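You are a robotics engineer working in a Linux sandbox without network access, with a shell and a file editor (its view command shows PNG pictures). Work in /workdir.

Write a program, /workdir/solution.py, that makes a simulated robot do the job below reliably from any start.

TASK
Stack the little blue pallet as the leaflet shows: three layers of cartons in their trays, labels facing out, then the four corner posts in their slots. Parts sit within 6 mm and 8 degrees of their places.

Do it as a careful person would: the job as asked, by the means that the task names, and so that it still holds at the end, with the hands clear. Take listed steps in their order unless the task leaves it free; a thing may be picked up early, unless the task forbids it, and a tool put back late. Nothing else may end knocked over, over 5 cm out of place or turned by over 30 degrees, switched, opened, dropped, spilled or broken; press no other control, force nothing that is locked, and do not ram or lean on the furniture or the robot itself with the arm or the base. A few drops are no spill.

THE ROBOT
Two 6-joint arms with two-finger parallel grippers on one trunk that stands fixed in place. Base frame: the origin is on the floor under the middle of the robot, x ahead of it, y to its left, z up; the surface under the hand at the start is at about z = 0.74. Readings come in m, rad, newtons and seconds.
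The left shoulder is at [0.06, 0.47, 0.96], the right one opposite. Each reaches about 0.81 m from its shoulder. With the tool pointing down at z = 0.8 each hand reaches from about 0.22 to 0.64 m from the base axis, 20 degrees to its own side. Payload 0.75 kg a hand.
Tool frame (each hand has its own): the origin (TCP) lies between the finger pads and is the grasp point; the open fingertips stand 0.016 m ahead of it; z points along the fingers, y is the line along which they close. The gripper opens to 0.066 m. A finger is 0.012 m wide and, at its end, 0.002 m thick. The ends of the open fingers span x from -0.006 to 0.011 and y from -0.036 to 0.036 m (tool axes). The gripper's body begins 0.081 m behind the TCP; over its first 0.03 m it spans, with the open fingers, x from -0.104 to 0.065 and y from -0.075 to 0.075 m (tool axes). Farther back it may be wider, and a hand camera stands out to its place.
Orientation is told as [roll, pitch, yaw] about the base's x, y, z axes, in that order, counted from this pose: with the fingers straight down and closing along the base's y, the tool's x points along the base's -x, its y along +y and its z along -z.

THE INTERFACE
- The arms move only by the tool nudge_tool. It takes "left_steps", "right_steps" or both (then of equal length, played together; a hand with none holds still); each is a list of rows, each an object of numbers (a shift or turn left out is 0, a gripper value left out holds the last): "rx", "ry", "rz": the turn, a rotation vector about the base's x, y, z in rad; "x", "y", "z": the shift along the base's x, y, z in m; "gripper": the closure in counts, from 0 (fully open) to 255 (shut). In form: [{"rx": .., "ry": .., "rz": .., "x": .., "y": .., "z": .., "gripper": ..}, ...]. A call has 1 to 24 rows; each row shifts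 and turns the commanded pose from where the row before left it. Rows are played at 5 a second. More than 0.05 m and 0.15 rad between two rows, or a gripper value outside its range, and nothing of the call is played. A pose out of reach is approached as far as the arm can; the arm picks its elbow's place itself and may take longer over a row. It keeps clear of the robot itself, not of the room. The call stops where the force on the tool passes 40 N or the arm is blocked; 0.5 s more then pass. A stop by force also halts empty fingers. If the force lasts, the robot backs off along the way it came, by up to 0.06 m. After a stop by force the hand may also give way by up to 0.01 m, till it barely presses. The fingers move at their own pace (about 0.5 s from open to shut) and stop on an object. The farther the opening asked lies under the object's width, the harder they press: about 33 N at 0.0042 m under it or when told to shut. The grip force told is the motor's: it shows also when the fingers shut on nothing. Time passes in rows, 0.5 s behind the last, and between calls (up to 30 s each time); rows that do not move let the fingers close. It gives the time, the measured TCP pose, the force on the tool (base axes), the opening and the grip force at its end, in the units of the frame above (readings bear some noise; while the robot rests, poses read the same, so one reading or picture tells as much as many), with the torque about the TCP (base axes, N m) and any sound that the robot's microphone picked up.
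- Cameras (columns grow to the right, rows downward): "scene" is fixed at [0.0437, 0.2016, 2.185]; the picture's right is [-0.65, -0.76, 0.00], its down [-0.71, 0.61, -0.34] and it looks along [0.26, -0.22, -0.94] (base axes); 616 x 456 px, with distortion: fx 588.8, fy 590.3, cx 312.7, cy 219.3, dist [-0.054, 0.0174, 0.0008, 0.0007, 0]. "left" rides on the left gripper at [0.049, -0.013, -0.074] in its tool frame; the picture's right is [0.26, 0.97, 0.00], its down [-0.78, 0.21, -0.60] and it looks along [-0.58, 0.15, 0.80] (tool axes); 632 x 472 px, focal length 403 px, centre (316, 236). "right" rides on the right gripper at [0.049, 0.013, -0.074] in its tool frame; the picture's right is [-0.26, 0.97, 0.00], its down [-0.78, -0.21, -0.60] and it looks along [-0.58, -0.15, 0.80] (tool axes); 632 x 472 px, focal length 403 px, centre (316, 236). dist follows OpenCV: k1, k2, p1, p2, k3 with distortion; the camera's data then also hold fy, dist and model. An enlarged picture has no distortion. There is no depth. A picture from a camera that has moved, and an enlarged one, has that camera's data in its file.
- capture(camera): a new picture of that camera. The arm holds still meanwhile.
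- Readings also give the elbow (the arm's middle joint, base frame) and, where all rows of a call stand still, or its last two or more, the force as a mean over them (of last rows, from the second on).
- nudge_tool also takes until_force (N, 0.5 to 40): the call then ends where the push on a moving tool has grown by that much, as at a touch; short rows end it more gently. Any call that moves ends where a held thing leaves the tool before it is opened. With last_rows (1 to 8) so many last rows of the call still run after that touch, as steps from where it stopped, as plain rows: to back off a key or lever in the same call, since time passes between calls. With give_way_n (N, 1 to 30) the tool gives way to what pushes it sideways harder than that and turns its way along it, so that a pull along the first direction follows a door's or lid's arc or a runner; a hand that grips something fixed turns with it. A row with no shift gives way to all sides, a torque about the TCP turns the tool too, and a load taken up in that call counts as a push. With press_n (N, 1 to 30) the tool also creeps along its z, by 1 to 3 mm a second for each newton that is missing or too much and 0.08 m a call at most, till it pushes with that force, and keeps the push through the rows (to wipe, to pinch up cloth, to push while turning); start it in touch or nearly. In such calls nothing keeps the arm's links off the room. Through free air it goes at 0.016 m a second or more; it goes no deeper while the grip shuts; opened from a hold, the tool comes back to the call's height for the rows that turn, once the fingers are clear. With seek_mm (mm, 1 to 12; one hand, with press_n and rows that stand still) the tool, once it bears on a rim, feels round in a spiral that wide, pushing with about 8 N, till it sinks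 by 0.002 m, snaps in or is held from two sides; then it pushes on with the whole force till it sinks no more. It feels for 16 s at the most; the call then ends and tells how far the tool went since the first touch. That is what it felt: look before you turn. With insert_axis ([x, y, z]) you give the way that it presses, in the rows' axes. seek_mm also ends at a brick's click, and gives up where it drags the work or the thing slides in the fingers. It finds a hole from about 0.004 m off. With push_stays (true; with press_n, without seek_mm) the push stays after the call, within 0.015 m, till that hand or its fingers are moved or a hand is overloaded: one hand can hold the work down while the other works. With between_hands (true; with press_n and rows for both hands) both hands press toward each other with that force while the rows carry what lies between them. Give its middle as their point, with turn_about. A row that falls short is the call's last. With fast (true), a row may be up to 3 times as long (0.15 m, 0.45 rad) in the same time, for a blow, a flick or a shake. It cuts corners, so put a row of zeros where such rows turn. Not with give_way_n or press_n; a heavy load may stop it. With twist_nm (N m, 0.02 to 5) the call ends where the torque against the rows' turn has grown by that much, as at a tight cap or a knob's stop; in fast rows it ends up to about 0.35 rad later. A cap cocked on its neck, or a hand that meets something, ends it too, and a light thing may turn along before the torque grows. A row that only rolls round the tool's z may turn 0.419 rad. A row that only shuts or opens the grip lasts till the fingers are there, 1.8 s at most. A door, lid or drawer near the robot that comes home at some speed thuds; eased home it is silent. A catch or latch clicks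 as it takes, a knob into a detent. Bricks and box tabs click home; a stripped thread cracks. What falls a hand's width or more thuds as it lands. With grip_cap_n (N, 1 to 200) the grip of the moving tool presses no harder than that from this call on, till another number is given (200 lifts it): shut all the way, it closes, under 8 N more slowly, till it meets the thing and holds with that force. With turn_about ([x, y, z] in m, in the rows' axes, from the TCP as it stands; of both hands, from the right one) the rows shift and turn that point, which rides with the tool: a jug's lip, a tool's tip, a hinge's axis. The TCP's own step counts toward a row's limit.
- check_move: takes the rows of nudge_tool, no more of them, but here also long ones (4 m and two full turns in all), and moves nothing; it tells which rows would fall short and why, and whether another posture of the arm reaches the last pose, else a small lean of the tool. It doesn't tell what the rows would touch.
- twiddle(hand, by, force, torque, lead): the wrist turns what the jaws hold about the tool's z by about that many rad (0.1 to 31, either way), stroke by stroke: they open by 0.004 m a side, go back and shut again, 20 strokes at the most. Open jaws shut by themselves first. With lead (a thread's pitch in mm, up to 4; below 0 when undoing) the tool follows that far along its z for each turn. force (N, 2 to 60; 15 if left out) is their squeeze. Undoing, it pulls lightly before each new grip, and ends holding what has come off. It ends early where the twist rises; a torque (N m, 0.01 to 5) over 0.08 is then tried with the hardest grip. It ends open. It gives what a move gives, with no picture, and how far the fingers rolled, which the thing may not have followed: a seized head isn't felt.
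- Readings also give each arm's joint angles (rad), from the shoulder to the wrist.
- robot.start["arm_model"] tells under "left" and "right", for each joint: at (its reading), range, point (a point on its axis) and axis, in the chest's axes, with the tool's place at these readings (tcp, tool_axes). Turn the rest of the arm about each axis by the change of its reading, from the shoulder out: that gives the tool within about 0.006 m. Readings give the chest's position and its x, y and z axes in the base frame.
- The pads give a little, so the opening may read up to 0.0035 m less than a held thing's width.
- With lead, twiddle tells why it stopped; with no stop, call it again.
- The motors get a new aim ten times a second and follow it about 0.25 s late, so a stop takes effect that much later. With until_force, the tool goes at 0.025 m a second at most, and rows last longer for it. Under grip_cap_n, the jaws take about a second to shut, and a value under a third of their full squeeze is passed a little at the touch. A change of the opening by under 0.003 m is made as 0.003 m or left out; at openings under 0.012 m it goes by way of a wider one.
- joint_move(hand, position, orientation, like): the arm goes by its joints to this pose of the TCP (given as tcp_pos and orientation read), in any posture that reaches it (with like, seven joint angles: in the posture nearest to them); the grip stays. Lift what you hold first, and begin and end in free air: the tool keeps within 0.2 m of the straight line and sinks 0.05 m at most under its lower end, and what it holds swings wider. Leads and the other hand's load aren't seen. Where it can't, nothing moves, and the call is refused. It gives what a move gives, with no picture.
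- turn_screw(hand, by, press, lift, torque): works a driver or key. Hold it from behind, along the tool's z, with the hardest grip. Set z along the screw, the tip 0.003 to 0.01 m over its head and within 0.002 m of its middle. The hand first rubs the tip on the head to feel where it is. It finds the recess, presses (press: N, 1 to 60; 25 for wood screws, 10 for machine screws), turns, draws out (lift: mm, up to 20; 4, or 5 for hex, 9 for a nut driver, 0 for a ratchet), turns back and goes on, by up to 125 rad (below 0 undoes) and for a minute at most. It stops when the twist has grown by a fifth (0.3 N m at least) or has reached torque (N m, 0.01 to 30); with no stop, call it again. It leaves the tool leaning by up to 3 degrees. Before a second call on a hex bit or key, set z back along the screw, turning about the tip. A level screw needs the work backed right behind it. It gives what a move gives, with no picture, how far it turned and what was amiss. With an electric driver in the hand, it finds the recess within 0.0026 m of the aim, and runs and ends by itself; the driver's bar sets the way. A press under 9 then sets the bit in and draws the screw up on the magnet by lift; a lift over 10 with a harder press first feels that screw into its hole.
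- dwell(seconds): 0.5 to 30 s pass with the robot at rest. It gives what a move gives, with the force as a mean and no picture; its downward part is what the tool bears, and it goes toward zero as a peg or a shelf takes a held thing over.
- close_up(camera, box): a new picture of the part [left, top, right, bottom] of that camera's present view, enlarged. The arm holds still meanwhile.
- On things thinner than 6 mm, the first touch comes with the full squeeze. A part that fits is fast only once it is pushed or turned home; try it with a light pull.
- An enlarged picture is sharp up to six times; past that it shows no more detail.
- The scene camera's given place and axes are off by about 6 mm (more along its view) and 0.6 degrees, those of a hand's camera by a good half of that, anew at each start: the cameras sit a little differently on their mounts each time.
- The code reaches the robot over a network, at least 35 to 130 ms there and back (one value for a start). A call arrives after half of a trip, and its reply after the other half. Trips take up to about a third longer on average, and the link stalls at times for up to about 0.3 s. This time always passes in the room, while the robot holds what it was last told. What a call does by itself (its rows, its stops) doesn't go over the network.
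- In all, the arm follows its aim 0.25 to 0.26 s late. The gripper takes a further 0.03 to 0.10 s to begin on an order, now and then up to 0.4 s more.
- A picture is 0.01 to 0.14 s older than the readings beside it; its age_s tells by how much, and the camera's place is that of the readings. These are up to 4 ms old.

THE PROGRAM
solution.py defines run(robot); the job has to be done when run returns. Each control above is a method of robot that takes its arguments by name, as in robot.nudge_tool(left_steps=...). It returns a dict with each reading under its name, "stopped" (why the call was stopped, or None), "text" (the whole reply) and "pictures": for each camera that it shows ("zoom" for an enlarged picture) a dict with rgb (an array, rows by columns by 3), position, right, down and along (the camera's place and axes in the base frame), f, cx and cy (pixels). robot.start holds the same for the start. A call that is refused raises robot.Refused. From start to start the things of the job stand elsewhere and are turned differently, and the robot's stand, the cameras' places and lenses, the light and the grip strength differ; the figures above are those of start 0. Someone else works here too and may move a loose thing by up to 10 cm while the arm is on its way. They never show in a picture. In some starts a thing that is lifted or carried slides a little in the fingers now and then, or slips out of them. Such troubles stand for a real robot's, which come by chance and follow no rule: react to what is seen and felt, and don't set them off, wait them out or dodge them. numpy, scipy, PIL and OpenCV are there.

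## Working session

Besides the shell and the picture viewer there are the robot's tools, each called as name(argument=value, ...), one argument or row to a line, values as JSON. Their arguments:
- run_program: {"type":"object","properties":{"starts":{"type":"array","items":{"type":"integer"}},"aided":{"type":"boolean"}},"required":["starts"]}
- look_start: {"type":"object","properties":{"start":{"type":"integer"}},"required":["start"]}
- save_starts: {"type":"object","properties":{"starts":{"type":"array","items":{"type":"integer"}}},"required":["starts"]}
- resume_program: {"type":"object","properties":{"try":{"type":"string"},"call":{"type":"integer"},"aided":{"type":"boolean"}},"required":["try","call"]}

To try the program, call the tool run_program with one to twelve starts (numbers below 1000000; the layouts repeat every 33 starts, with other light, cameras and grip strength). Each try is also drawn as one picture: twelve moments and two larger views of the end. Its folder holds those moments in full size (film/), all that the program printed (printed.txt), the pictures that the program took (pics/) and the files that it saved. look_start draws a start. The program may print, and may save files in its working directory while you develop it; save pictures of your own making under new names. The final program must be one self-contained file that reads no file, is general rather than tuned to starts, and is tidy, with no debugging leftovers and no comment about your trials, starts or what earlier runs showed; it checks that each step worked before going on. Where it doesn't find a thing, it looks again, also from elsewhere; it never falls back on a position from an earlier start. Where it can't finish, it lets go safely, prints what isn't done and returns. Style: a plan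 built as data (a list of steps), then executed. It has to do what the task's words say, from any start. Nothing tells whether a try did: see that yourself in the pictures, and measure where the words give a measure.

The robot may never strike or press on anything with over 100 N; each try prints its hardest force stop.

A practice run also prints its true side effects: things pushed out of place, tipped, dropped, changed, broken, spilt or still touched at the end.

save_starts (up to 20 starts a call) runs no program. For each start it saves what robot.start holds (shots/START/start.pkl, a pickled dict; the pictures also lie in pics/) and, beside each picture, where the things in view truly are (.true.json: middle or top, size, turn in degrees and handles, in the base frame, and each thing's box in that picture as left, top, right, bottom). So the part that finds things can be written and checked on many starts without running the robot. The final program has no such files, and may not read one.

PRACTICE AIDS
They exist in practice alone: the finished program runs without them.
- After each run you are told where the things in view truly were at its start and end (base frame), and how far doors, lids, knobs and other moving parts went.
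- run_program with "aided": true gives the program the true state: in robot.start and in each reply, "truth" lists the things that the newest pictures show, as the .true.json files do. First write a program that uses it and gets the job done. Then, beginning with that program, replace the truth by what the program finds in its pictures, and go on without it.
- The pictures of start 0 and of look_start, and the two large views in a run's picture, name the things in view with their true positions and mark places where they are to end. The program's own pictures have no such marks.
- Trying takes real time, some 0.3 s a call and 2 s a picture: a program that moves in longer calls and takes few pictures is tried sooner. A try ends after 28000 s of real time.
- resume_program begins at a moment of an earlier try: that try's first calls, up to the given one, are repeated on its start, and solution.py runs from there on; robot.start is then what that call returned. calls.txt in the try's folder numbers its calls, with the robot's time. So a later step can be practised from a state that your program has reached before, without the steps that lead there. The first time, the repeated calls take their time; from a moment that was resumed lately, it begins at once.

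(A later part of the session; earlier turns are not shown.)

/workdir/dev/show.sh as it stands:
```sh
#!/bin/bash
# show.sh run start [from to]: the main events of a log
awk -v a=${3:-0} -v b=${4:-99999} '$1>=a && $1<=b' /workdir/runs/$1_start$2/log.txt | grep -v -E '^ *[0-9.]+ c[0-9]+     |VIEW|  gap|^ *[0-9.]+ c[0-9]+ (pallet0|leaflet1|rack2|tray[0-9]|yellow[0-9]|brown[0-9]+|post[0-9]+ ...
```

run_program(
  starts=[462,501,545,576,596,631,678,714,751,770,820,828],
  aided=true,
)

```text
start 462: the program ran to its end; ended at 901 s after 480 calls; force stops 0; side effects: none; picture: runs/024_start462/film.png
truly, at the start (base frame, m): model pallet middle [0.54, -0.07, 0.755], turned -82.0 degrees; layer tray middle [0.611, 0.117, 0.747], turned -87.0 degrees; small carton middle [0.345, -0.119, 0.76], turned -36.0 degrees; small carton middle [0.387, -0.233, 0.76], turned 163.0 degrees; small carton middle [0.519, 0.348, 0.76], turned 160.0 degrees; small carton middle [0.409, 0.369, 0.76], turned 113.0 degrees; layer tray middle [0.608, -0.282, 0.747], turned -97.0 degrees; small carton middle [0.757, -0.388, 0.76], turned -106.0 degrees; small carton middle [0.372, -0.463, 0.76], turned -20.0 degrees; small carton middle [0.479, -0.249, 0.76], turned 87.0 degrees; small carton middle [0.412, -0.362, 0.76], turned -136.0 degrees; layer tray middle [0.667, 0.344, 0.747], turned -92.0 degrees; small carton middle [0.462, 0.217, 0.76], turned -63.0 degrees; small carton middle [0.34, -0.021, 0.76], turned 6.0 degrees; small carton middle [0.462, 0.09, 0.76], turned -100.0 degrees; small carton middle [0.376, 0.085, 0.76], turned 115.0 degrees
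truly, at the end (base frame, m): model pallet middle [0.376, -0.092, 0.755], turned -86.0 degrees; layer tray middle [0.376, -0.09, 0.82], turned 94.0 degrees; small carton middle [0.519, 0.348, 0.76], turned 160.0 degrees; small carton middle [0.409, 0.369, 0.76], turned 113.0 degrees; layer tray middle [0.377, -0.092, 0.777], turned 95.0 degrees; small carton middle [0.728, -0.375, 0.762], turned -114.0 degrees; small carton middle [0.418, -0.064, 0.836], turned 94.0 degrees; small carton middle [0.335, -0.117, 0.836], turned -86.0 degrees; small carton middle [0.403, -0.132, 0.836], turned 4.0 degrees; layer tray middle [0.667, 0.344, 0.747], turned -92.0 degrees; small carton middle [0.462, 0.217, 0.76], turned -63.0 degrees; small carton middle [0.462, 0.09, 0.76], turned -100.0 degrees; corner post middle [0.622, -0.504, 0.832], turned -95.0 degrees; corner post middle [0.628, -0.445, 0.832], turned -5.0 degrees; corner post middle [0.569, -0.44, 0.832], turned 85.0 degrees; corner post middle [0.563, -0.499, 0.832], turned 175.0 degrees
Stopped because no hand can take the part. Not done: carton 4 of layer 2, tray 3, carton 1 of layer 3, carton 2 of layer 3, carton 3 of layer 3, carton 4 of layer 3, post 1, post 2, post 3, post 4, stand clear.
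worst 2.3 placed 9 | setbacks 9
real 989 s, cpu 132 s, 161 pictures

start 501: the program ran to its end; ended at 1205 s after 601 calls; force stops 0; side effects: none; picture: runs/024_start501/film.png
truly, at the start (base frame, m): model pallet middle [0.583, 0.018, 0.755], turned -81.0 degrees; layer tray middle [0.596, 0.233, 0.747], turned -94.0 degrees; small carton middle [0.404, -0.1, 0.76], turned -112.0 degrees; small carton middle [0.429, -0.214, 0.76], turned 112.0 degrees; small carton middle [0.453, 0.482, 0.76], turned 66.0 degrees; small carton middle [0.36, 0.459, 0.76], turned -99.0 degrees; layer tray middle [0.604, -0.17, 0.747], turned -96.0 degrees; small carton middle [0.46, -0.31, 0.76], turned -12.0 degrees; small carton middle [0.348, -0.404, 0.76], turned 170.0 degrees; small carton middle [0.76, -0.233, 0.76], turned -116.0 degrees; small carton middle [0.73, -0.412, 0.76], turned -158.0 degrees; layer tray middle [0.688, 0.413, 0.747], turned -92.0 degrees; small carton middle [0.496, 0.367, 0.76], turned 84.0 degrees; small carton middle [0.4, 0.019, 0.76], turned 137.0 degrees; small carton middle [0.471, 0.224, 0.76], turned -100.0 degrees; small carton middle [0.375, 0.18, 0.76], turned 156.0 degrees
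truly, at the end (base frame, m): model pallet middle [0.401, -0.129, 0.755], turned -79.0 degrees; layer tray middle [0.4, -0.13, 0.82], turned -169.0 degrees; small carton middle [0.352, -0.114, 0.793], turned -79.0 degrees; small carton middle [0.415, -0.082, 0.793], turned -169.0 degrees; small carton middle [0.453, 0.482, 0.76], turned 66.0 degrees; small carton middle [0.36, 0.459, 0.76], turned -99.0 degrees; layer tray middle [0.4, -0.129, 0.777], turned 11.0 degrees; small carton middle [0.363, -0.161, 0.836], turned -79.0 degrees; small carton middle [0.432, -0.167, 0.836], turned 11.0 degrees; small carton middle [0.763, -0.231, 0.76], turned -115.0 degrees; small carton middle [0.73, -0.412, 0.76], turned -158.0 degrees; layer tray middle [0.688, 0.413, 0.747], turned -92.0 degrees; small carton middle [0.496, 0.367, 0.76], turned 84.0 degrees; small carton middle [0.471, 0.224, 0.76], turned -100.0 degrees; corner post middle [0.417, -0.402, 0.826], turned -60.0 degrees; corner post middle [0.537, -0.496, 0.826], turned 60.0 degrees
worst 2.9 placed 8 | setbacks 3
ne 1640, in release
    if not self.cell.look(arm, body):
           ~~~~~~~~~~~~~~^^^^^^^^^^^
  File "solution.py", line 1102, in look
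    found = body is not None and self.confirm(view, body)
                                 ~~~~~~~~~~~~^^^^^^^^^^^^
  File "solution.py", line 1027, in confirm
    guesses = self.guesses(view, body.kind, around(body, 0.07), [body], 0.5)
  File "solution.py", line 1006, in guesses
    others, top = Obstacles(scene, table=False), SHAPES[kind].probes[0][2]
                                                 ~~~~~~~~~~~~~~~~~~~^^^
IndexError: list index out of range

real 1400 s, cpu 246 s, 211 pictures

start 545: the program ran to its end; ended at 1612 s after 925 calls; force stops 0; side effects: none; picture: runs/024_start545/film.png
truly, at the start (base frame, m): model pallet middle [0.552, 0.069, 0.755], turned -178.0 degrees; layer tray middle [0.56, 0.281, 0.747], turned -105.0 degrees; small carton middle [0.412, -0.083, 0.76], turned -82.0 degrees; small carton middle [0.335, -0.071, 0.76], turned -96.0 degrees; small carton middle [0.315, 0.148, 0.76], turned -175.0 degrees; small carton middle [0.315, 0.492, 0.76], turned 164.0 degrees; layer tray middle [0.546, -0.126, 0.747], turned -92.0 degrees; small carton middle [0.686, -0.229, 0.76], turned 123.0 degrees; small carton middle [0.357, -0.374, 0.76], turned -119.0 degrees; small carton middle [0.421, -0.239, 0.76], turned -90.0 degrees; small carton middle [0.321, -0.203, 0.76], turned -106.0 degrees; layer tray middle [0.566, 0.533, 0.747], turned 115.0 degrees; small carton middle [0.381, 0.371, 0.76], turned -75.0 degrees; small carton middle [0.285, 0.343, 0.76], turned 103.0 degrees; small carton middle [0.356, 0.035, 0.76], turned -153.0 degrees; small carton middle [0.378, 0.254, 0.76], turned 116.0 degrees
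truly, at the end (base frame, m): model pallet middle [0.36, -0.085, 0.755], turned -163.0 degrees; layer tray middle [0.362, -0.086, 0.82], turned 17.0 degrees; small carton middle [0.372, -0.033, 0.793], turned -163.0 degrees; small carton middle [0.314, -0.073, 0.793], turned -73.0 degrees; small carton middle [0.312, -0.074, 0.879], turned -73.0 degrees; layer tray middle [0.361, -0.083, 0.777], turned -73.0 degrees; layer tray middle [0.36, -0.084, 0.863], turned -163.0 degrees; small carton middle [0.35, -0.132, 0.879], turned 17.0 degrees; small carton middle [0.408, -0.092, 0.879], turned 107.0 degrees; small carton middle [0.37, -0.036, 0.879], turned -163.0 degrees; corner post middle [0.317, -0.167, 0.834], turned -163.0 degrees; corner post middle [0.442, -0.127, 0.834], turned -72.0 degrees; corner post middle [0.403, -0.004, 0.834], turned 18.0 degrees; corner post middle [0.279, -0.042, 0.834], turned 108.0 degrees; folded blue t-shirt middle [0.465, 0.935, 0.792], turned -90.0 degrees
The pallet is stacked.
worst 4.2 placed 19 | setbacks 3
real 1762 s, cpu 175 s, 250 pictures

start 576: the program ran to its end; ended at 763 s after 404 calls; force stops 0; side effects: none; picture: runs/024_start576/film.png
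truly, at the start (base frame, m): model pallet middle [0.591, 0.029, 0.755], turned -103.0 degrees; layer tray middle [0.589, 0.224, 0.747], turned -91.0 degrees; small carton middle [0.455, -0.211, 0.76], turned 66.0 degrees; small carton middle [0.349, -0.151, 0.76], turned -27.0 degrees; small carton middle [0.514, 0.479, 0.76], turned 37.0 degrees; small carton middle [0.398, 0.476, 0.76], turned -73.0 degrees; layer tray middle [0.579, -0.169, 0.747], turned 0.0 degrees; small carton middle [0.466, -0.336, 0.76], turned 135.0 degrees; small carton middle [0.417, -0.449, 0.76], turned 167.0 degrees; small carton middle [0.351, -0.346, 0.76], turned -77.0 degrees; small carton middle [0.351, -0.247, 0.76], turned -20.0 degrees; layer tray middle [0.711, 0.452, 0.747], turned -174.0 degrees; small carton middle [0.426, 0.196, 0.76], turned -144.0 degrees; small carton middle [0.41, 0.367, 0.76], turned -27.0 degrees; small carton middle [0.357, -0.046, 0.76], turned 171.0 degrees; small carton middle [0.369, 0.059, 0.76], turned 3.0 degrees
truly, at the end (base frame, m): model pallet middle [0.393, -0.113, 0.755], turned -97.0 degrees; layer tray middle [0.394, -0.112, 0.82], turned 83.0 degrees; small carton middle [0.365, -0.15, 0.793], turned -7.0 degrees; small carton middle [0.514, 0.479, 0.76], turned 37.0 degrees; small carton middle [0.398, 0.476, 0.76], turned -73.0 degrees; layer tray middle [0.393, -0.111, 0.777], turned 173.0 degrees; small carton middle [0.411, -0.159, 0.836], turned -8.0 degrees; small carton middle [0.376, -0.068, 0.836], turned 173.0 degrees; small carton middle [0.438, -0.095, 0.836], turned 83.0 degrees; small carton middle [0.347, -0.129, 0.836], turned -97.0 degrees; layer tray middle [0.369, -0.21, 0.806], turned 82.0 degrees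; small carton middle [0.426, 0.196, 0.76], turned -144.0 degrees; small carton middle [0.41, 0.367, 0.76], turned -27.0 degrees; corner post middle [0.746, -0.344, 0.832], turned -59.0 degrees; corner post middle [0.716, -0.294, 0.832], turned 31.0 degrees; corner post middle [0.665, -0.324, 0.832], turned 121.0 degrees
Stopped because no hand can take the part. Not done: tray 3, carton 1 of layer 3, carton 2 of layer 3, carton 3 of layer 3, carton 4 of layer 3, post 1, post 2, post 3, post 4, stand clear.
worst 2.5 placed 10 | setbacks 9
real 923 s, cpu 120 s, 114 pictures

start 596: the program ran to its end; ended at 1132 s after 635 calls; force stops 0; side effects: none; picture: runs/024_start596/film.png
truly, at the start (base frame, m): model pallet middle [0.458, -0.019, 0.755], turned -81.0 degrees; layer tray middle [0.576, 0.186, 0.747], turned -85.0 degrees; small carton middle [0.43, -0.183, 0.76], turned -95.0 degrees; small carton middle [0.338, -0.193, 0.76], turned -170.0 degrees; small carton middle [0.449, 0.43, 0.76], turned -149.0 degrees; small carton middle [0.303, 0.465, 0.76], turned -146.0 degrees; layer tray middle [0.564, -0.202, 0.747], turned -90.0 degrees; small carton middle [0.557, -0.459, 0.76], turned -179.0 degrees; small carton middle [0.373, -0.398, 0.76], turned 178.0 degrees; small carton middle [0.434, -0.295, 0.76], turned -88.0 degrees; small carton middle [0.317, -0.293, 0.76], turned 169.0 degrees; layer tray middle [0.633, 0.367, 0.747], turned -75.0 degrees; small carton middle [0.425, 0.141, 0.76], turned -108.0 degrees; small carton middle [0.394, 0.28, 0.76], turned 152.0 degrees; small carton middle [0.623, -0.024, 0.76], turned 122.0 degrees; small carton middle [0.336, 0.136, 0.76], turned -92.0 degrees
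truly, at the end (base frame, m): model pallet middle [0.371, -0.116, 0.755], turned -79.0 degrees; layer tray middle [0.371, -0.116, 0.82], turned 100.0 degrees; small carton middle [0.417, -0.13, 0.879], turned 101.0 degrees; small carton middle [0.354, -0.162, 0.879], turned 10.0 degrees; layer tray middle [0.371, -0.116, 0.777], turned 11.0 degrees; layer tray middle [0.37, -0.116, 0.863], turned -169.0 degrees; small carton middle [0.385, -0.068, 0.879], turned -169.0 degrees; small carton middle [0.323, -0.101, 0.879], turned -79.0 degrees; corner post middle [0.586, -0.535, 0.826], turned -30.0 degrees; corner post middle [0.446, -0.168, 0.834], turned -79.0 degrees; corner post middle [0.294, -0.064, 0.834], turned 101.0 degrees; corner post middle [0.319, -0.192, 0.834], turned -169.0 degrees; post holder middle [0.617, -0.362, 0.755], turned -83.0 degrees; folded blue t-shirt middle [0.465, 0.835, 0.792], turned -90.0 degrees; folded blue t-shirt middle [0.465, 0.83, 0.771], turned -89.0 degrees; folded blue t-shirt middle [0.465, 0.835, 0.75], turned -91.0 degrees
worst 2.4 placed 18 | setbacks 0
ne 1640, in release
    if not self.cell.look(arm, body):
           ~~~~~~~~~~~~~~^^^^^^^^^^^
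  File "solution.py", line 1102, in look
    found = body is not None and self.confirm(view, body)
                                 ~~~~~~~~~~~~^^^^^^^^^^^^
  File "solution.py", line 1027, in confirm
    guesses = self.guesses(view, body.kind, around(body, 0.07), [body], 0.5)
  File "solution.py", line 1006, in guesses
    others, top = Obstacles(scene, table=False), SHAPES[kind].probes[0][2]
                                                 ~~~~~~~~~~~~~~~~~~~^^^
IndexError: list index out of range

real 1216 s, cpu 113 s, 178 pictures

start 631: the program ran to its end; ended at 469 s after 248 calls; force stops 0; side effects: none; picture: runs/024_start631/film.png
truly, at the start (base frame, m): model pallet middle [0.505, 0.077, 0.755], turned -90.0 degrees; layer tray middle [0.544, 0.282, 0.747], turned -85.0 degrees; small carton middle [0.639, 0.051, 0.76], turned 85.0 degrees; small carton middle [0.349, -0.207, 0.76], turned 138.0 degrees; small carton middle [0.661, 0.3, 0.76], turned 95.0 degrees; small carton middle [0.31, 0.356, 0.76], turned 64.0 degrees; layer tray middle [0.583, -0.133, 0.747], turned 26.0 degrees; small carton middle [0.698, -0.331, 0.76], turned 137.0 degrees; small carton middle [0.32, -0.39, 0.76], turned 151.0 degrees; small carton middle [0.388, -0.086, 0.76], turned -22.0 degrees; small carton middle [0.528, -0.438, 0.76], turned 177.0 degrees; layer tray middle [0.543, 0.546, 0.747], turned -144.0 degrees; small carton middle [0.421, 0.339, 0.76], turned -86.0 degrees; small carton middle [0.339, 0.488, 0.76], turned -66.0 degrees; small carton middle [0.334, 0.06, 0.76], turned 59.0 degrees; small carton middle [0.372, 0.172, 0.76], turned -73.0 degrees
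truly, at the end (base frame, m): model pallet middle [0.367, -0.072, 0.755], turned -99.0 degrees; layer tray middle [0.544, 0.282, 0.747], turned -85.0 degrees; small carton middle [0.639, 0.051, 0.76], turned 85.0 degrees; small carton middle [0.33, -0.042, 0.793], turned -99.0 degrees; small carton middle [0.661, 0.3, 0.76], turned 95.0 degrees; small carton middle [0.31, 0.356, 0.76], turned 64.0 degrees; layer tray middle [0.368, -0.072, 0.777], turned 171.0 degrees; small carton middle [0.698, -0.331, 0.76], turned 137.0 degrees; small carton middle [0.32, -0.39, 0.76], turned 151.0 degrees; small carton middle [0.378, -0.328, 0.76], turned 150.0 degrees; small carton middle [0.528, -0.438, 0.76], turned 177.0 degrees; layer tray middle [0.543, 0.546, 0.747], turned -144.0 degrees; small carton middle [0.421, 0.339, 0.76], turned -86.0 degrees; small carton middle [0.339, 0.488, 0.76], turned -66.0 degrees; small carton middle [0.397, -0.034, 0.793], turned 171.0 degrees; small carton middle [0.329, 0.084, 0.76], turned 2.0 degrees
Stopped because the fingers do not get round the brown. Not done: carton 3 of layer 1, carton 4 of layer 1, tray 2, carton 1 of layer 2, carton 2 of layer 2, carton 3 of layer 2, carton 4 of layer 2, tray 3, carton 1 of layer 3, carton 2 of layer 3, carton 3 of layer 3, carton 4 of layer 3, post 1, post 2, post 3, post 4, stand clear.
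worst 1.7 placed 3 | setbacks 8
real 489 s, cpu 56 s, 75 pictures

start 678: the program ran to its end; ended at 1593 s after 851 calls; force stops 0; side effects: none; picture: runs/024_start678/film.png
truly, at the start (base frame, m): model pallet middle [0.524, 0.081, 0.755], turned -87.0 degrees; layer tray middle [0.551, 0.289, 0.747], turned -77.0 degrees; small carton middle [0.428, -0.068, 0.76], turned -81.0 degrees; small carton middle [0.345, -0.048, 0.76], turned 60.0 degrees; small carton middle [0.323, 0.535, 0.76], turned 92.0 degrees; small carton middle [0.356, 0.441, 0.76], turned 175.0 degrees; layer tray middle [0.577, -0.121, 0.747], turned 140.0 degrees; small carton middle [0.716, -0.306, 0.76], turned 106.0 degrees; small carton middle [0.306, -0.192, 0.76], turned -107.0 degrees; small carton middle [0.525, -0.442, 0.76], turned -122.0 degrees; small carton middle [0.402, -0.202, 0.76], turned 124.0 degrees; layer tray middle [0.539, 0.534, 0.747], turned 160.0 degrees; small carton middle [0.395, 0.344, 0.76], turned -97.0 degrees; small carton middle [0.312, 0.351, 0.76], turned 68.0 degrees; small carton middle [0.373, 0.187, 0.76], turned -12.0 degrees; small carton middle [0.347, 0.066, 0.76], turned 10.0 degrees
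truly, at the end (base frame, m): model pallet middle [0.356, -0.087, 0.755], turned -75.0 degrees; layer tray middle [0.357, -0.087, 0.82], turned 105.0 degrees; small carton middle [0.309, -0.075, 0.793], turned -75.0 degrees; small carton middle [0.345, -0.133, 0.879], turned 15.0 degrees; small carton middle [0.404, -0.097, 0.879], turned 105.0 degrees; layer tray middle [0.357, -0.086, 0.777], turned 105.0 degrees; small carton middle [0.326, -0.048, 0.836], turned -165.0 degrees; small carton middle [0.394, -0.052, 0.836], turned 104.0 degrees; layer tray middle [0.356, -0.085, 0.863], turned 105.0 degrees; small carton middle [0.308, -0.074, 0.879], turned -75.0 degrees; small carton middle [0.367, -0.038, 0.879], turned -165.0 degrees; small carton middle [0.367, -0.037, 0.793], turned -165.0 degrees; corner post middle [0.403, -0.008, 0.834], turned 15.0 degrees; corner post middle [0.31, -0.165, 0.834], turned -165.0 degrees; corner post middle [0.278, -0.041, 0.834], turned 105.0 degrees; corner post middle [0.435, -0.134, 0.834], turned -75.0 degrees
The pallet is stacked.
worst 3.3 placed 19 | setbacks 2
real 1672 s, cpu 167 s, 233 pictures

start 714: the program ran to its end; ended at 1354 s after 777 calls; force stops 1, the hardest at 54 N; side effects: none; picture: runs/024_start714/film.png
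truly, at the start (base frame, m): model pallet middle [0.513, 0.037, 0.755], turned 88.0 degrees; layer tray middle [0.628, 0.232, 0.747], turned -80.0 degrees; small carton middle [0.661, 0.064, 0.76], turned 96.0 degrees; small carton middle [0.329, -0.056, 0.76], turned -105.0 degrees; small carton middle [0.429, 0.505, 0.76], turned 84.0 degrees; small carton middle [0.347, 0.509, 0.76], turned 75.0 degrees; layer tray middle [0.588, -0.146, 0.747], turned -89.0 degrees; small carton middle [0.338, -0.178, 0.76], turned -86.0 degrees; small carton middle [0.427, -0.372, 0.76], turned 171.0 degrees; small carton middle [0.436, -0.273, 0.76], turned -14.0 degrees; small carton middle [0.533, -0.5, 0.76], turned -59.0 degrees; layer tray middle [0.642, 0.475, 0.747], turned -17.0 degrees; small carton middle [0.445, 0.392, 0.76], turned -125.0 degrees; small carton middle [0.324, 0.092, 0.76], turned 81.0 degrees; small carton middle [0.475, 0.223, 0.76], turned -73.0 degrees; small carton middle [0.356, 0.208, 0.76], turned -89.0 degrees
truly, at the end (base frame, m): model pallet middle [0.407, -0.126, 0.755], turned 86.0 degrees; layer tray middle [0.408, -0.126, 0.82], turned 176.0 degrees; small carton middle [0.364, -0.1, 0.793], turned -93.0 degrees; small carton middle [0.449, -0.151, 0.879], turned 87.0 degrees; small carton middle [0.381, -0.169, 0.879], turned -3.0 degrees; layer tray middle [0.407, -0.127, 0.777], turned 176.0 degrees; small carton middle [0.361, -0.149, 0.836], turned -95.0 degrees; small carton middle [0.387, -0.083, 0.836], turned 176.0 degrees; layer tray middle [0.406, -0.126, 0.863], turned 87.0 degrees; small carton middle [0.433, -0.082, 0.879], turned 177.0 degrees; small carton middle [0.432, -0.084, 0.793], turned 177.0 degrees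; small carton middle [0.364, -0.099, 0.879], turned -93.0 degrees; small carton middle [0.382, -0.168, 0.793], turned -3.0 degrees; corner post middle [0.476, -0.065, 0.834], turned -4.0 degrees; corner post middle [0.468, -0.195, 0.834], turned -93.0 degrees; corner post middle [0.346, -0.057, 0.834], turned 87.0 degrees
The pallet is stacked.
worst 3.0 placed 19 | setbacks 2
real 1473 s, cpu 148 s, 218 pictures

start 751: the program ran to its end; ended at 491 s after 243 calls; force stops 0; side effects: none; picture: runs/024_start751/film.png
truly, at the start (base frame, m): model pallet middle [0.522, -0.019, 0.755], turned -77.0 degrees; layer tray middle [0.57, 0.209, 0.747], turned -102.0 degrees; small carton middle [0.399, -0.194, 0.76], turned -95.0 degrees; small carton middle [0.362, -0.097, 0.76], turned -1.0 degrees; small carton middle [0.429, 0.417, 0.76], turned -122.0 degrees; small carton middle [0.319, 0.384, 0.76], turned -179.0 degrees; layer tray middle [0.61, -0.208, 0.747], turned -91.0 degrees; small carton middle [0.746, -0.272, 0.76], turned -128.0 degrees; small carton middle [0.635, -0.476, 0.76], turned -26.0 degrees; small carton middle [0.434, -0.548, 0.76], turned 164.0 degrees; small carton middle [0.338, -0.341, 0.76], turned -134.0 degrees; layer tray middle [0.658, 0.459, 0.747], turned -87.0 degrees; small carton middle [0.429, 0.177, 0.76], turned -88.0 degrees; small carton middle [0.308, 0.137, 0.76], turned -120.0 degrees; small carton middle [0.389, 0.298, 0.76], turned 128.0 degrees; small carton middle [0.303, -0.01, 0.76], turned -104.0 degrees
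truly, at the end (base frame, m): model pallet middle [0.377, -0.095, 0.755], turned -72.0 degrees; layer tray middle [0.476, -0.058, 0.79], turned -162.0 degrees; small carton middle [0.328, -0.087, 0.793], turned -72.0 degrees; small carton middle [0.369, -0.142, 0.793], turned 18.0 degrees; small carton middle [0.429, 0.417, 0.76], turned -122.0 degrees; small carton middle [0.319, 0.384, 0.76], turned -179.0 degrees; layer tray middle [0.377, -0.095, 0.777], turned -162.0 degrees; small carton middle [0.746, -0.272, 0.76], turned -128.0 degrees; small carton middle [0.635, -0.476, 0.76], turned -26.0 degrees; small carton middle [0.434, -0.548, 0.76], turned 164.0 degrees; small carton middle [0.338, -0.341, 0.76], turned -134.0 degrees; layer tray middle [0.658, 0.459, 0.747], turned -87.0 degrees; small carton middle [0.429, 0.177, 0.76], turned -88.0 degrees; small carton middle [0.387, -0.045, 0.793], turned -162.0 degrees; small carton middle [0.389, 0.298, 0.76], turned 128.0 degrees; small carton middle [0.426, -0.101, 0.793], turned 108.0 degrees
Stopped because no hand can take the part. Not done: tray 2, carton 1 of layer 2, carton 2 of layer 2, carton 3 of layer 2, carton 4 of layer 2, tray 3, carton 1 of layer 3, carton 2 of layer 3, carton 3 of layer 3, carton 4 of layer 3, post 1, post 2, post 3, post 4, stand clear.
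worst 1.3 placed 5 | setbacks 8
real 595 s, cpu 77 s, 70 pictures

start 770: the program ran to its end; ended at 1523 s after 865 calls; force stops 0; side effects: none; picture: runs/024_start770/film.png
truly, at the start (base frame, m): model pallet middle [0.486, -0.013, 0.755], turned -94.0 degrees; layer tray middle [0.581, 0.172, 0.747], turned -92.0 degrees; small carton middle [0.638, -0.064, 0.76], turned 90.0 degrees; small carton middle [0.308, -0.079, 0.76], turned -77.0 degrees; small carton middle [0.424, 0.412, 0.76], turned -83.0 degrees; small carton middle [0.299, 0.369, 0.76], turned -70.0 degrees; layer tray middle [0.55, -0.218, 0.747], turned -90.0 degrees; small carton middle [0.477, -0.537, 0.76], turned -135.0 degrees; small carton middle [0.336, -0.331, 0.76], turned -169.0 degrees; small carton middle [0.414, -0.206, 0.76], turned 20.0 degrees; small carton middle [0.686, -0.316, 0.76], turned -151.0 degrees; layer tray middle [0.644, 0.399, 0.747], turned -130.0 degrees; small carton middle [0.404, 0.259, 0.76], turned -129.0 degrees; small carton middle [0.305, 0.223, 0.76], turned -82.0 degrees; small carton middle [0.44, 0.133, 0.76], turned -90.0 degrees; small carton middle [0.352, 0.112, 0.76], turned 88.0 degrees
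truly, at the end (base frame, m): model pallet middle [0.354, -0.077, 0.755], turned -96.0 degrees; layer tray middle [0.355, -0.078, 0.82], turned -6.0 degrees; small carton middle [0.313, -0.049, 0.793], turned -95.0 degrees; small carton middle [0.328, -0.116, 0.879], turned -6.0 degrees; small carton middle [0.394, -0.103, 0.879], turned 84.0 degrees; layer tray middle [0.354, -0.077, 0.777], turned -6.0 degrees; small carton middle [0.4, -0.059, 0.836], turned 84.0 degrees; layer tray middle [0.354, -0.076, 0.863], turned 174.0 degrees; small carton middle [0.381, -0.035, 0.879], turned 174.0 degrees; small carton middle [0.314, -0.049, 0.879], turned -95.0 degrees; small carton middle [0.38, -0.036, 0.793], turned 174.0 degrees; corner post middle [0.55, -0.276, 0.832], turned -79.0 degrees; corner post middle [0.412, -0.148, 0.834], turned -96.0 degrees; corner post middle [0.296, -0.005, 0.834], turned 84.0 degrees; corner post middle [0.282, -0.134, 0.834], turned 174.0 degrees
Stopped because no hand can take the part. Not done: post 4, stand clear.
worst 3.4 placed 18 | setbacks 10
real 1669 s, cpu 190 s, 290 pictures

start 820: the program ran to its end; ended at 846 s after 447 calls; force stops 0; side effects: pl tray2 on the floor; picture: runs/024_start820/film.png
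truly, at the start (base frame, m): model pallet middle [0.579, -0.085, 0.755], turned -95.0 degrees; layer tray middle [0.589, 0.129, 0.747], turned -81.0 degrees; small carton middle [0.458, -0.515, 0.76], turned -88.0 degrees; small carton middle [0.403, -0.25, 0.76], turned 20.0 degrees; small carton middle [0.458, 0.389, 0.76], turned -93.0 degrees; small carton middle [0.373, 0.116, 0.76], turned -129.0 degrees; layer tray middle [0.611, -0.275, 0.747], turned -89.0 degrees; small carton middle [0.773, -0.504, 0.76], turned 0.0 degrees; small carton middle [0.341, -0.519, 0.76], turned 79.0 degrees; small carton middle [0.628, -0.571, 0.76], turned -134.0 degrees; small carton middle [0.463, -0.399, 0.76], turned -77.0 degrees; layer tray middle [0.676, 0.373, 0.747], turned 113.0 degrees; small carton middle [0.439, 0.248, 0.76], turned 103.0 degrees; small carton middle [0.387, 0.0, 0.76], turned 134.0 degrees; small carton middle [0.46, 0.125, 0.76], turned -92.0 degrees; small carton middle [0.351, 0.325, 0.76], turned -116.0 degrees
truly, at the end (base frame, m): model pallet middle [0.373, -0.102, 0.755], turned -95.0 degrees; layer tray middle [0.373, -0.101, 0.82], turned 174.0 degrees; small carton middle [0.458, 0.389, 0.76], turned -93.0 degrees; layer tray middle [0.373, -0.101, 0.777], turned 174.0 degrees; small carton middle [0.354, -0.055, 0.836], turned 174.0 degrees; small carton middle [0.39, -0.146, 0.836], turned -6.0 degrees; small carton middle [0.417, -0.083, 0.836], turned 84.0 degrees; small carton middle [0.327, -0.119, 0.836], turned -96.0 degrees; layer tray middle [0.279, -0.068, 0.032], turned -11.0 degrees; small carton middle [0.439, 0.248, 0.76], turned 103.0 degrees; small carton middle [0.402, -0.059, 0.793], turned 175.0 degrees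; small carton middle [0.46, 0.125, 0.76], turned -92.0 degrees; small carton middle [0.351, 0.325, 0.76], turned -116.0 degrees; corner post middle [0.641, -0.442, 0.832], turned -90.0 degrees; corner post middle [0.642, -0.383, 0.832], turned 0.0 degrees; corner post middle [0.583, -0.383, 0.832], turned 90.0 degrees
Stopped because no hand can take the part. Not done: tray 3, carton 1 of layer 3, carton 2 of layer 3, carton 3 of layer 3, carton 4 of layer 3, post 1, post 2, post 3, post 4, stand clear.
worst 2.9 placed 10 | setbacks 9
real 931 s, cpu 106 s, 123 pictures

start 828: the program ran to its end; ended at 1293 s after 717 calls; force stops 0; side effects: none; picture: runs/024_start828/film.png
truly, at the start (base frame, m): model pallet middle [0.472, 0.022, 0.755], turned -89.0 degrees; layer tray middle [0.555, 0.249, 0.747], turned -94.0 degrees; small carton middle [0.426, -0.141, 0.76], turned -83.0 degrees; small carton middle [0.306, -0.123, 0.76], turned -45.0 degrees; small carton middle [0.431, 0.493, 0.76], turned -79.0 degrees; small carton middle [0.326, 0.433, 0.76], turned 96.0 degrees; layer tray middle [0.579, -0.176, 0.747], turned -102.0 degrees; small carton middle [0.664, -0.339, 0.76], turned -170.0 degrees; small carton middle [0.398, -0.391, 0.76], turned -177.0 degrees; small carton middle [0.424, -0.274, 0.76], turned -81.0 degrees; small carton middle [0.298, -0.262, 0.76], turned -81.0 degrees; layer tray middle [0.575, 0.453, 0.747], turned 175.0 degrees; small carton middle [0.399, 0.316, 0.76], turned -91.0 degrees; small carton middle [0.313, 0.035, 0.76], turned -50.0 degrees; small carton middle [0.419, 0.172, 0.76], turned -95.0 degrees; small carton middle [0.324, 0.167, 0.76], turned 117.0 degrees
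truly, at the end (base frame, m): model pallet middle [0.357, -0.096, 0.755], turned -79.0 degrees; layer tray middle [0.358, -0.096, 0.82], turned 11.0 degrees; small carton middle [0.31, -0.081, 0.793], turned -78.0 degrees; small carton middle [0.343, -0.143, 0.879], turned 11.0 degrees; small carton middle [0.404, -0.111, 0.879], turned 101.0 degrees; layer tray middle [0.358, -0.095, 0.777], turned 11.0 degrees; small carton middle [0.32, -0.126, 0.836], turned -79.0 degrees; layer tray middle [0.358, -0.096, 0.863], turned 101.0 degrees; small carton middle [0.372, -0.05, 0.879], turned -169.0 degrees; small carton middle [0.311, -0.082, 0.879], turned -79.0 degrees; corner post middle [0.409, -0.019, 0.834], turned 11.0 degrees; corner post middle [0.306, -0.172, 0.834], turned -169.0 degrees; corner post middle [0.282, -0.044, 0.834], turned 101.0 degrees; corner post middle [0.433, -0.147, 0.834], turned -78.0 degrees; folded blue t-shirt middle [0.464, 0.885, 0.792], turned -90.0 degrees; folded blue t-shirt middle [0.465, 0.88, 0.771], turned -89.0 degrees
The pallet is stacked.
worst 2.9 placed 19 | setbacks 2
real 1449 s, cpu 144 s, 209 pictures
```

```bash
cd /workdir && cat tmp/s0.txt tmp/s1.txt | sort -n | cut -c1-170; for s in 576 751 820; do echo == $s; grep -n -B6 -A3 STOPPED runs/024_start$s/log.txt | cut -c1-420 | head -30; done
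```

```text
0 lost0 r0.489 ~rb10 ~rb15 > ~lt3 DRAG-r-yellow6(142mm,side1.0,tilt35) ~lt5 ~lt5 ~lb16 ~lb14 ~lb13 ~lb12 ~rp18R ~rp21R n 32 t62
1 lost0 r0.476 ~rb11 ~rb16 > ~lt3 ~lt5 ~lb14 ~lb15 ~lb12 ~lb13 n 28 t29
2 lost0 r0.466 ~rb10 ~rb11 > > ~lt3 ~ry6 ~lt5 ~lb16 ~lb15 ~lb12 ~lb13 ~rp21R n 31 t176
3 lost0 r0.468 ~rb10 ~rb11 ~rb15 > > ~lb17 ~lt3 ~ry6R ~lt5 ~lb16 ~lb14 ~lb13 ~lb12 n 32 t211
4 lost0 r0.503 ~ry8 ~rb16 ~lb17 > ~lb10R ~rb10 ~lt3 ~ry6R ~lt5 ~lb14 ~lb13 ~lb12 ~lb15 ~rb15R n 33 t225
5 lost0 r0.504 ~ry8 ~rb11 > ~lb16 ~rb16 ~lt3 ~lt5 ~lb14 ~lb15 ~lb13 ~lb12 ~rb12R ~rp21R n 32 t199
6 lost0 r0.476 ~rb10 ~rb11 ~rb15 > > ~lb17 ~lt3 ~ry9R ~rp18R ~rp21R ~rp19 ~ry8R ~lt5 ~lb16 ~lb14 ~lb13 ~lb12 n 36 t185
7 lost0 r0.489 ~rb11 > ~lb17 ~lb16 ~lt3 ~lt5 ~lb15 ~lb14 ~lb13 ~lb12 ~rp21R n 30 t189
8 lost0 r0.477 ~rb11 ~rb16 > > ~lb14 ~lt3 ~lt5 ~rb10R ~lb17 ~lb13 ~lb12 n 30 t118
9 lost0 r0.465 ~rb10 ~rb11 > ~lb17 ~lt3 ~lt5 ~lb14 ~lb15 ~lb13 ~lb12 n 29 t119
10 lost0 r0.465 ~rt4 ~ry9 ~rb10 ~rb11 > ~lb15 ~lt3 ~lt5 ~lb17 ~lb14 ~lb12 ~lb13 n 31 t201
11 lost0 r0.491 ~ry8 ~rb11 > ~lb16 ~rb10R ~lt3 ~ry9R ~lt5 ~lb15 ~lb14 ~lb13 ~lb12 n 31 t207
12 lost0 r0.476 ~rb11 ~rb16 > ~lb17 ~lt3 ~lt5 ~lb14 ~lb15 ~lb13 ~lb12 ~rp18R ~rp21R n 31 t91
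13 lost0 r0.501 ~ry9 ~rb10 ~rb11 ~rb16 ~rb17 > > ~lt3 ~lt5 ~lb15 ~lb14 ~lb12 ~lb13 ~rp18R ~rp21R n 34 t119
14 lost0 r0.477 ~ry9 ~rb10 > > ~lb17 ~lb14 ~lt3 ~ry8R ~lt5 ~lb15 ~lb12 ~lb13 n 31 t66
15 lost0 r0.476 ~rt4 ~rb10 ~rb11 ~rb16 > ~lt3 ~lt5 ~lb14 ~lb15 ~lb13 ~lb12 ~rp19R ~rp18R ~rp20R ~rp21R n 34 t65
16 lost0 r0.476 ~rb10 ~rb11 ~rb15 > > ~lb16 ~lt3 ~lt5 ~lb17 ~lb14 ~lb13 ~lb12 n 31 t78
17 lost0 r0.479 ~rt4 ~ry9 ~rb10 ~rb11 ~rb16 > ~lb12 ~lt3 ~ry6R ~lt5 ~lb17 ~lb15 ~lb14 ~lb13 ~rp21R n 34 t100
18 lost0 r0.479 ~rt4 ~ry7 ~ry9 ~rb10 ~rb11 ~rb17 > ~lb16 ~lt3 ~ry6R ~lt5 ~lb14 ~lb15 ~lb13 ~lb12 n 34 t88
19 lost0 r0.476 ~ry6 ~rb10 ~rb14 > ~lt3 ~lt5 ~lb15 ~lb11 ~lb12 ~rp18R ~rp21R n 30 t56
20 lost0 r0.491 ~rb10 ~rb11 ~rb16 > ~lb17 ~lt3 ~ry9 ~lt5 ~lb14 ~lb15 ~lb13 ~lb12 ~rb12 n 32 t81
21 lost0 r0.466 ~rt4 ~ry6 ~rb11 > ~lb17 ~lb10R ~lt3 ~lt5 ~lb16 ~lb14 ~lb12 ~lb13 n 31 t60
22 lost0 r0.465 ~rb11 ~rb17 > ~ry6 ~lt5 ~lb15 ~lb16 ~lb12 n 27 t39
23 lost0 r0.500 ~rt4 ~ry8 ~rb10 ~rb11 ~rb16 > ~lb17 ~lt3 ~lt5 ~lb14 ~lb15 ~lb12 ~lb13 n 32 t66
24 lost0 r0.489 ~rb10 ~rb11 ~rb16 > ~lt3 ~lt5 ~lb14 ~lb15 ~lb13 ~lb12 n 29 t53
25 lost0 r0.477 ~rb10 ~rb11 ~rb17 > ~lt3 ~ry6R ~ry7R ~lt5 ~lt5 ~lb14 ~lb16 ~lb13 ~lb12 n 32 t56
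26 lost0 r0.497 ~rt4 ~rb10 ~rb11 > ~lb16 ~lt3 ~ry8 ~lt5 ~lb14 ~lb15 ~lb12 ~lb13 n 31 t51
27 lost0 r0.468 ~rt4 ~ry8 ~rb10 > ~lt3 ~lt5 ~lb16 ~lb17 ~lb12 ~lb13 n 29 t40
28 lost0 r0.477 ~rb15 > ~lt3 ~ry6R ~lt5 ~lb16 ~lb14 ~lb17 ~lb12 ~rp21R n 29 t37
29 lost0 r0.476 ~ry6 ~rb10 ~rb14 ~rb17 > > ~lt3 ~ry9 ~lt5 ~lb16 ~lb15 ~lb11 ~lb12 ~rp18R ~rp21R n 34 t47
30 lost0 r0.480 ~ry9 ~rb10R ~rb11 > > ~lb17 ~lb16R ~lt3 ~ry8R ~lt5 ~lb14 ~lb15 ~lb12 ~lb13 n 33 t53
31 lost0 r0.467 ~rt4 ~ry6 ~rb10 ~rb13 > ~lb17 ~lb16 ~lt3 ~lt5 ~lb15 ~lb14R ~lb12 ~lb11 ~rp18R n 33 t48
32 lost0 r0.466 ~ry9 ~rb11 > ~lb16 ~lb17 ~lt3 ~lt5 ~lb14 ~lb15 ~lb12 ~lb13 n 30 t31
== 576
== 751
== 820
491- 263.5 c142     brown11   ok sh 1.00 su 0.99 L 462 chi  1.6 [-0.35 -0.02 -0.5  -0.01  0.11  0.06]
492- 263.5 c142     brown14   ok sh 0.96 su 0.65 L 354 chi  0.9 [-0.09 -0.24 -0.07  0.03  0.04 -0.02]
493- 263.5 c142     brown16   ok sh 1.00 su 1.00 L 571 chi  0.4 [-0.04  0.1   0.11 -0.04  0.04 -0.01]
494- 263.5 c142     tray4     NO sh 0.92 su 0.09 L 255 chi  0.5 [-0.03 -0.06 -0.15 -0.05  0.05  0.  ]
495- 263.5 c142     brown13   ok sh 1.00 su 1.00 L 176 chi  0.0 [ 0.   -0.01  0.05  0.01  0.    0.  ]
496- 263.5 c142     tray5     ok sh 0.92 su 0.49 L 1252 chi  0.4 [ 0.08 -0.09  0.12  0.07 -0.02  0.02]
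497: 273.5 c148 STOPPED stopped in row 5 (right hand): the held thing left the tool; the commanded pose is now the measured one clock: 273.5
498-left_tcp_pos: [0.2649, 0.6405, 1.0755]
499-left_orientation: [0.045, 0.019, 0.726]
500-left_force: [0.4, -0.1, -0.6]
```

```bash
cd /workdir && W=150 dev/show.sh 024 576 640 | head -50; echo; W=150 dev/show.sh 024 751 380 | head -40; echo; W=150 dev/show.sh 024 820 255 330; W=150 dev/show.sh 024 820 740 | head -40
```

```text
 654.8 c356   released yellow6 [-0.23 -1.86 -0.01  0.01 -0.19 -0.  ]
 658.1 c358   stack tray3[-0.2  0.4  0.2] yellow9[-23.3  44.4  -0.3] yellow6[41.2 23.2 -0. ] yellow8[-44.9 -22.1   0. ] yellow7[ 22.4 -42.6  -0.1]
 658.1 c358 STEP tray 3
 658.1 c359 PICK left tray4 [0.71 0.46] tilt 0 
 680.1 c368 SETDOWN [0.51 0.07]
 692.1 c376   released tray4 [ 0.92 -0.42 -0.03 -0.02 -0.03  0.24]
 692.1 c377 PICK right tray4 [0.51 0.07] tilt 24 
 714.6 c387 SETBACK the tray has slid too far in the fingers
 716.0 c388 SETBACK no hand can take the part
 719.8 c389 SETBACK no hand can take the part
 723.8 c390 SETBACK no hand can take the part
 723.8 c390 SETBACK no hand can take the part
 723.8 c390 SETBACK no hand can take the part
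 723.8 c390 SETBACK no hand can take the part
 723.8 c390 SETBACK no hand can take the part
 756.6 c402 LOSE tray4
 762.9 c404 SUMMARY t1.6 b2.1 b2.5 b1.6 b2.2 t0.4 y1.5 y2.0 y0.7 y1.8 - - - - - - - - -

 404.4 c205 SETDOWN [0.53 0.05]
 414.2 c212   released tray5 [-0.18 -0.43 -0.    0.   -0.    0.49]
 414.2 c213 PICK right tray5 [0.53 0.04] tilt 24 
 437.8 c223 SETBACK the tray has slid too far in the fingers
 439.3 c224 SETBACK no hand can take the part
 443.1 c225 SETBACK no hand can take the part
 446.7 c226 SETBACK no hand can take the part
 446.7 c226 SETBACK no hand can take the part
 446.7 c226 SETBACK no hand can take the part
 446.7 c226 SETBACK no hand can take the part
 446.7 c226 SETBACK no hand can take the part
 483.5 c241 LOSE tray5
 490.6 c243 SUMMARY t0.5 b1.3 b0.2 b1.3 b0.5 - - - - - - - - - - - - - -

 258.8 c139   stack tray3[ 1.1  0.4 -0.2] brown10[24.2 44.2 -0.3] brown17[ 44.8 -24.8   0.1]
 258.8 c139 STEP carton 3 of layer 1
 258.8 c140 PICK right brown11 [0.38 0.11] tilt 24 
 273.5 c148 STOPPED stopped in row 5 (right hand): the held thing left the tool; the commanded pose is now the measured one clock: 273.5
 273.5 c148 SETBACK the right arm was stopped: stopped in row 5 (right hand): the held thing left the tool; the commanded pose is now the measured one
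 273.5 c148 LOSE brown11
 279.0 c152 ADOPT brown11 True [0.38 0.1 ]
 279.0 c152   stack tray3[ 1.1  0.3 -0.2] brown10[24.1 44.  -0.3] brown17[ 44.9 -24.9   0.1]
 289.3 c157 PICK right brown11 [0.38 0.11] tilt 24 
 756.2 c408 SETDOWN [0.56 0.02]
 769.2 c417   released tray5 [-0.59 -2.9  -0.03 -0.02 -0.02  0.14]
 769.2 c418 PICK right tray5 [0.56 0.02] tilt 24 
 792.9 c428 SETBACK the tray has slid too far in the fingers
 794.4 c429 SETBACK no hand can take the part
 797.9 c430 SETBACK no hand can take the part
 801.8 c431 SETBACK no hand can take the part
 801.8 c431 SETBACK no hand can take the part
 801.8 c431 SETBACK no hand can take the part
 801.8 c431 SETBACK no hand can take the part
 801.8 c431 SETBACK no hand can take the part
 839.1 c445 LOSE tray5
 841.1 c446 SOUND grip_force: 0.0
 845.9 c447 SUMMARY t1.2 b2.3 b2.6 b2.9 b2.6 t0.7 y1.9 y1.6 y0.8 y1.4 - - - - - - - - -
```

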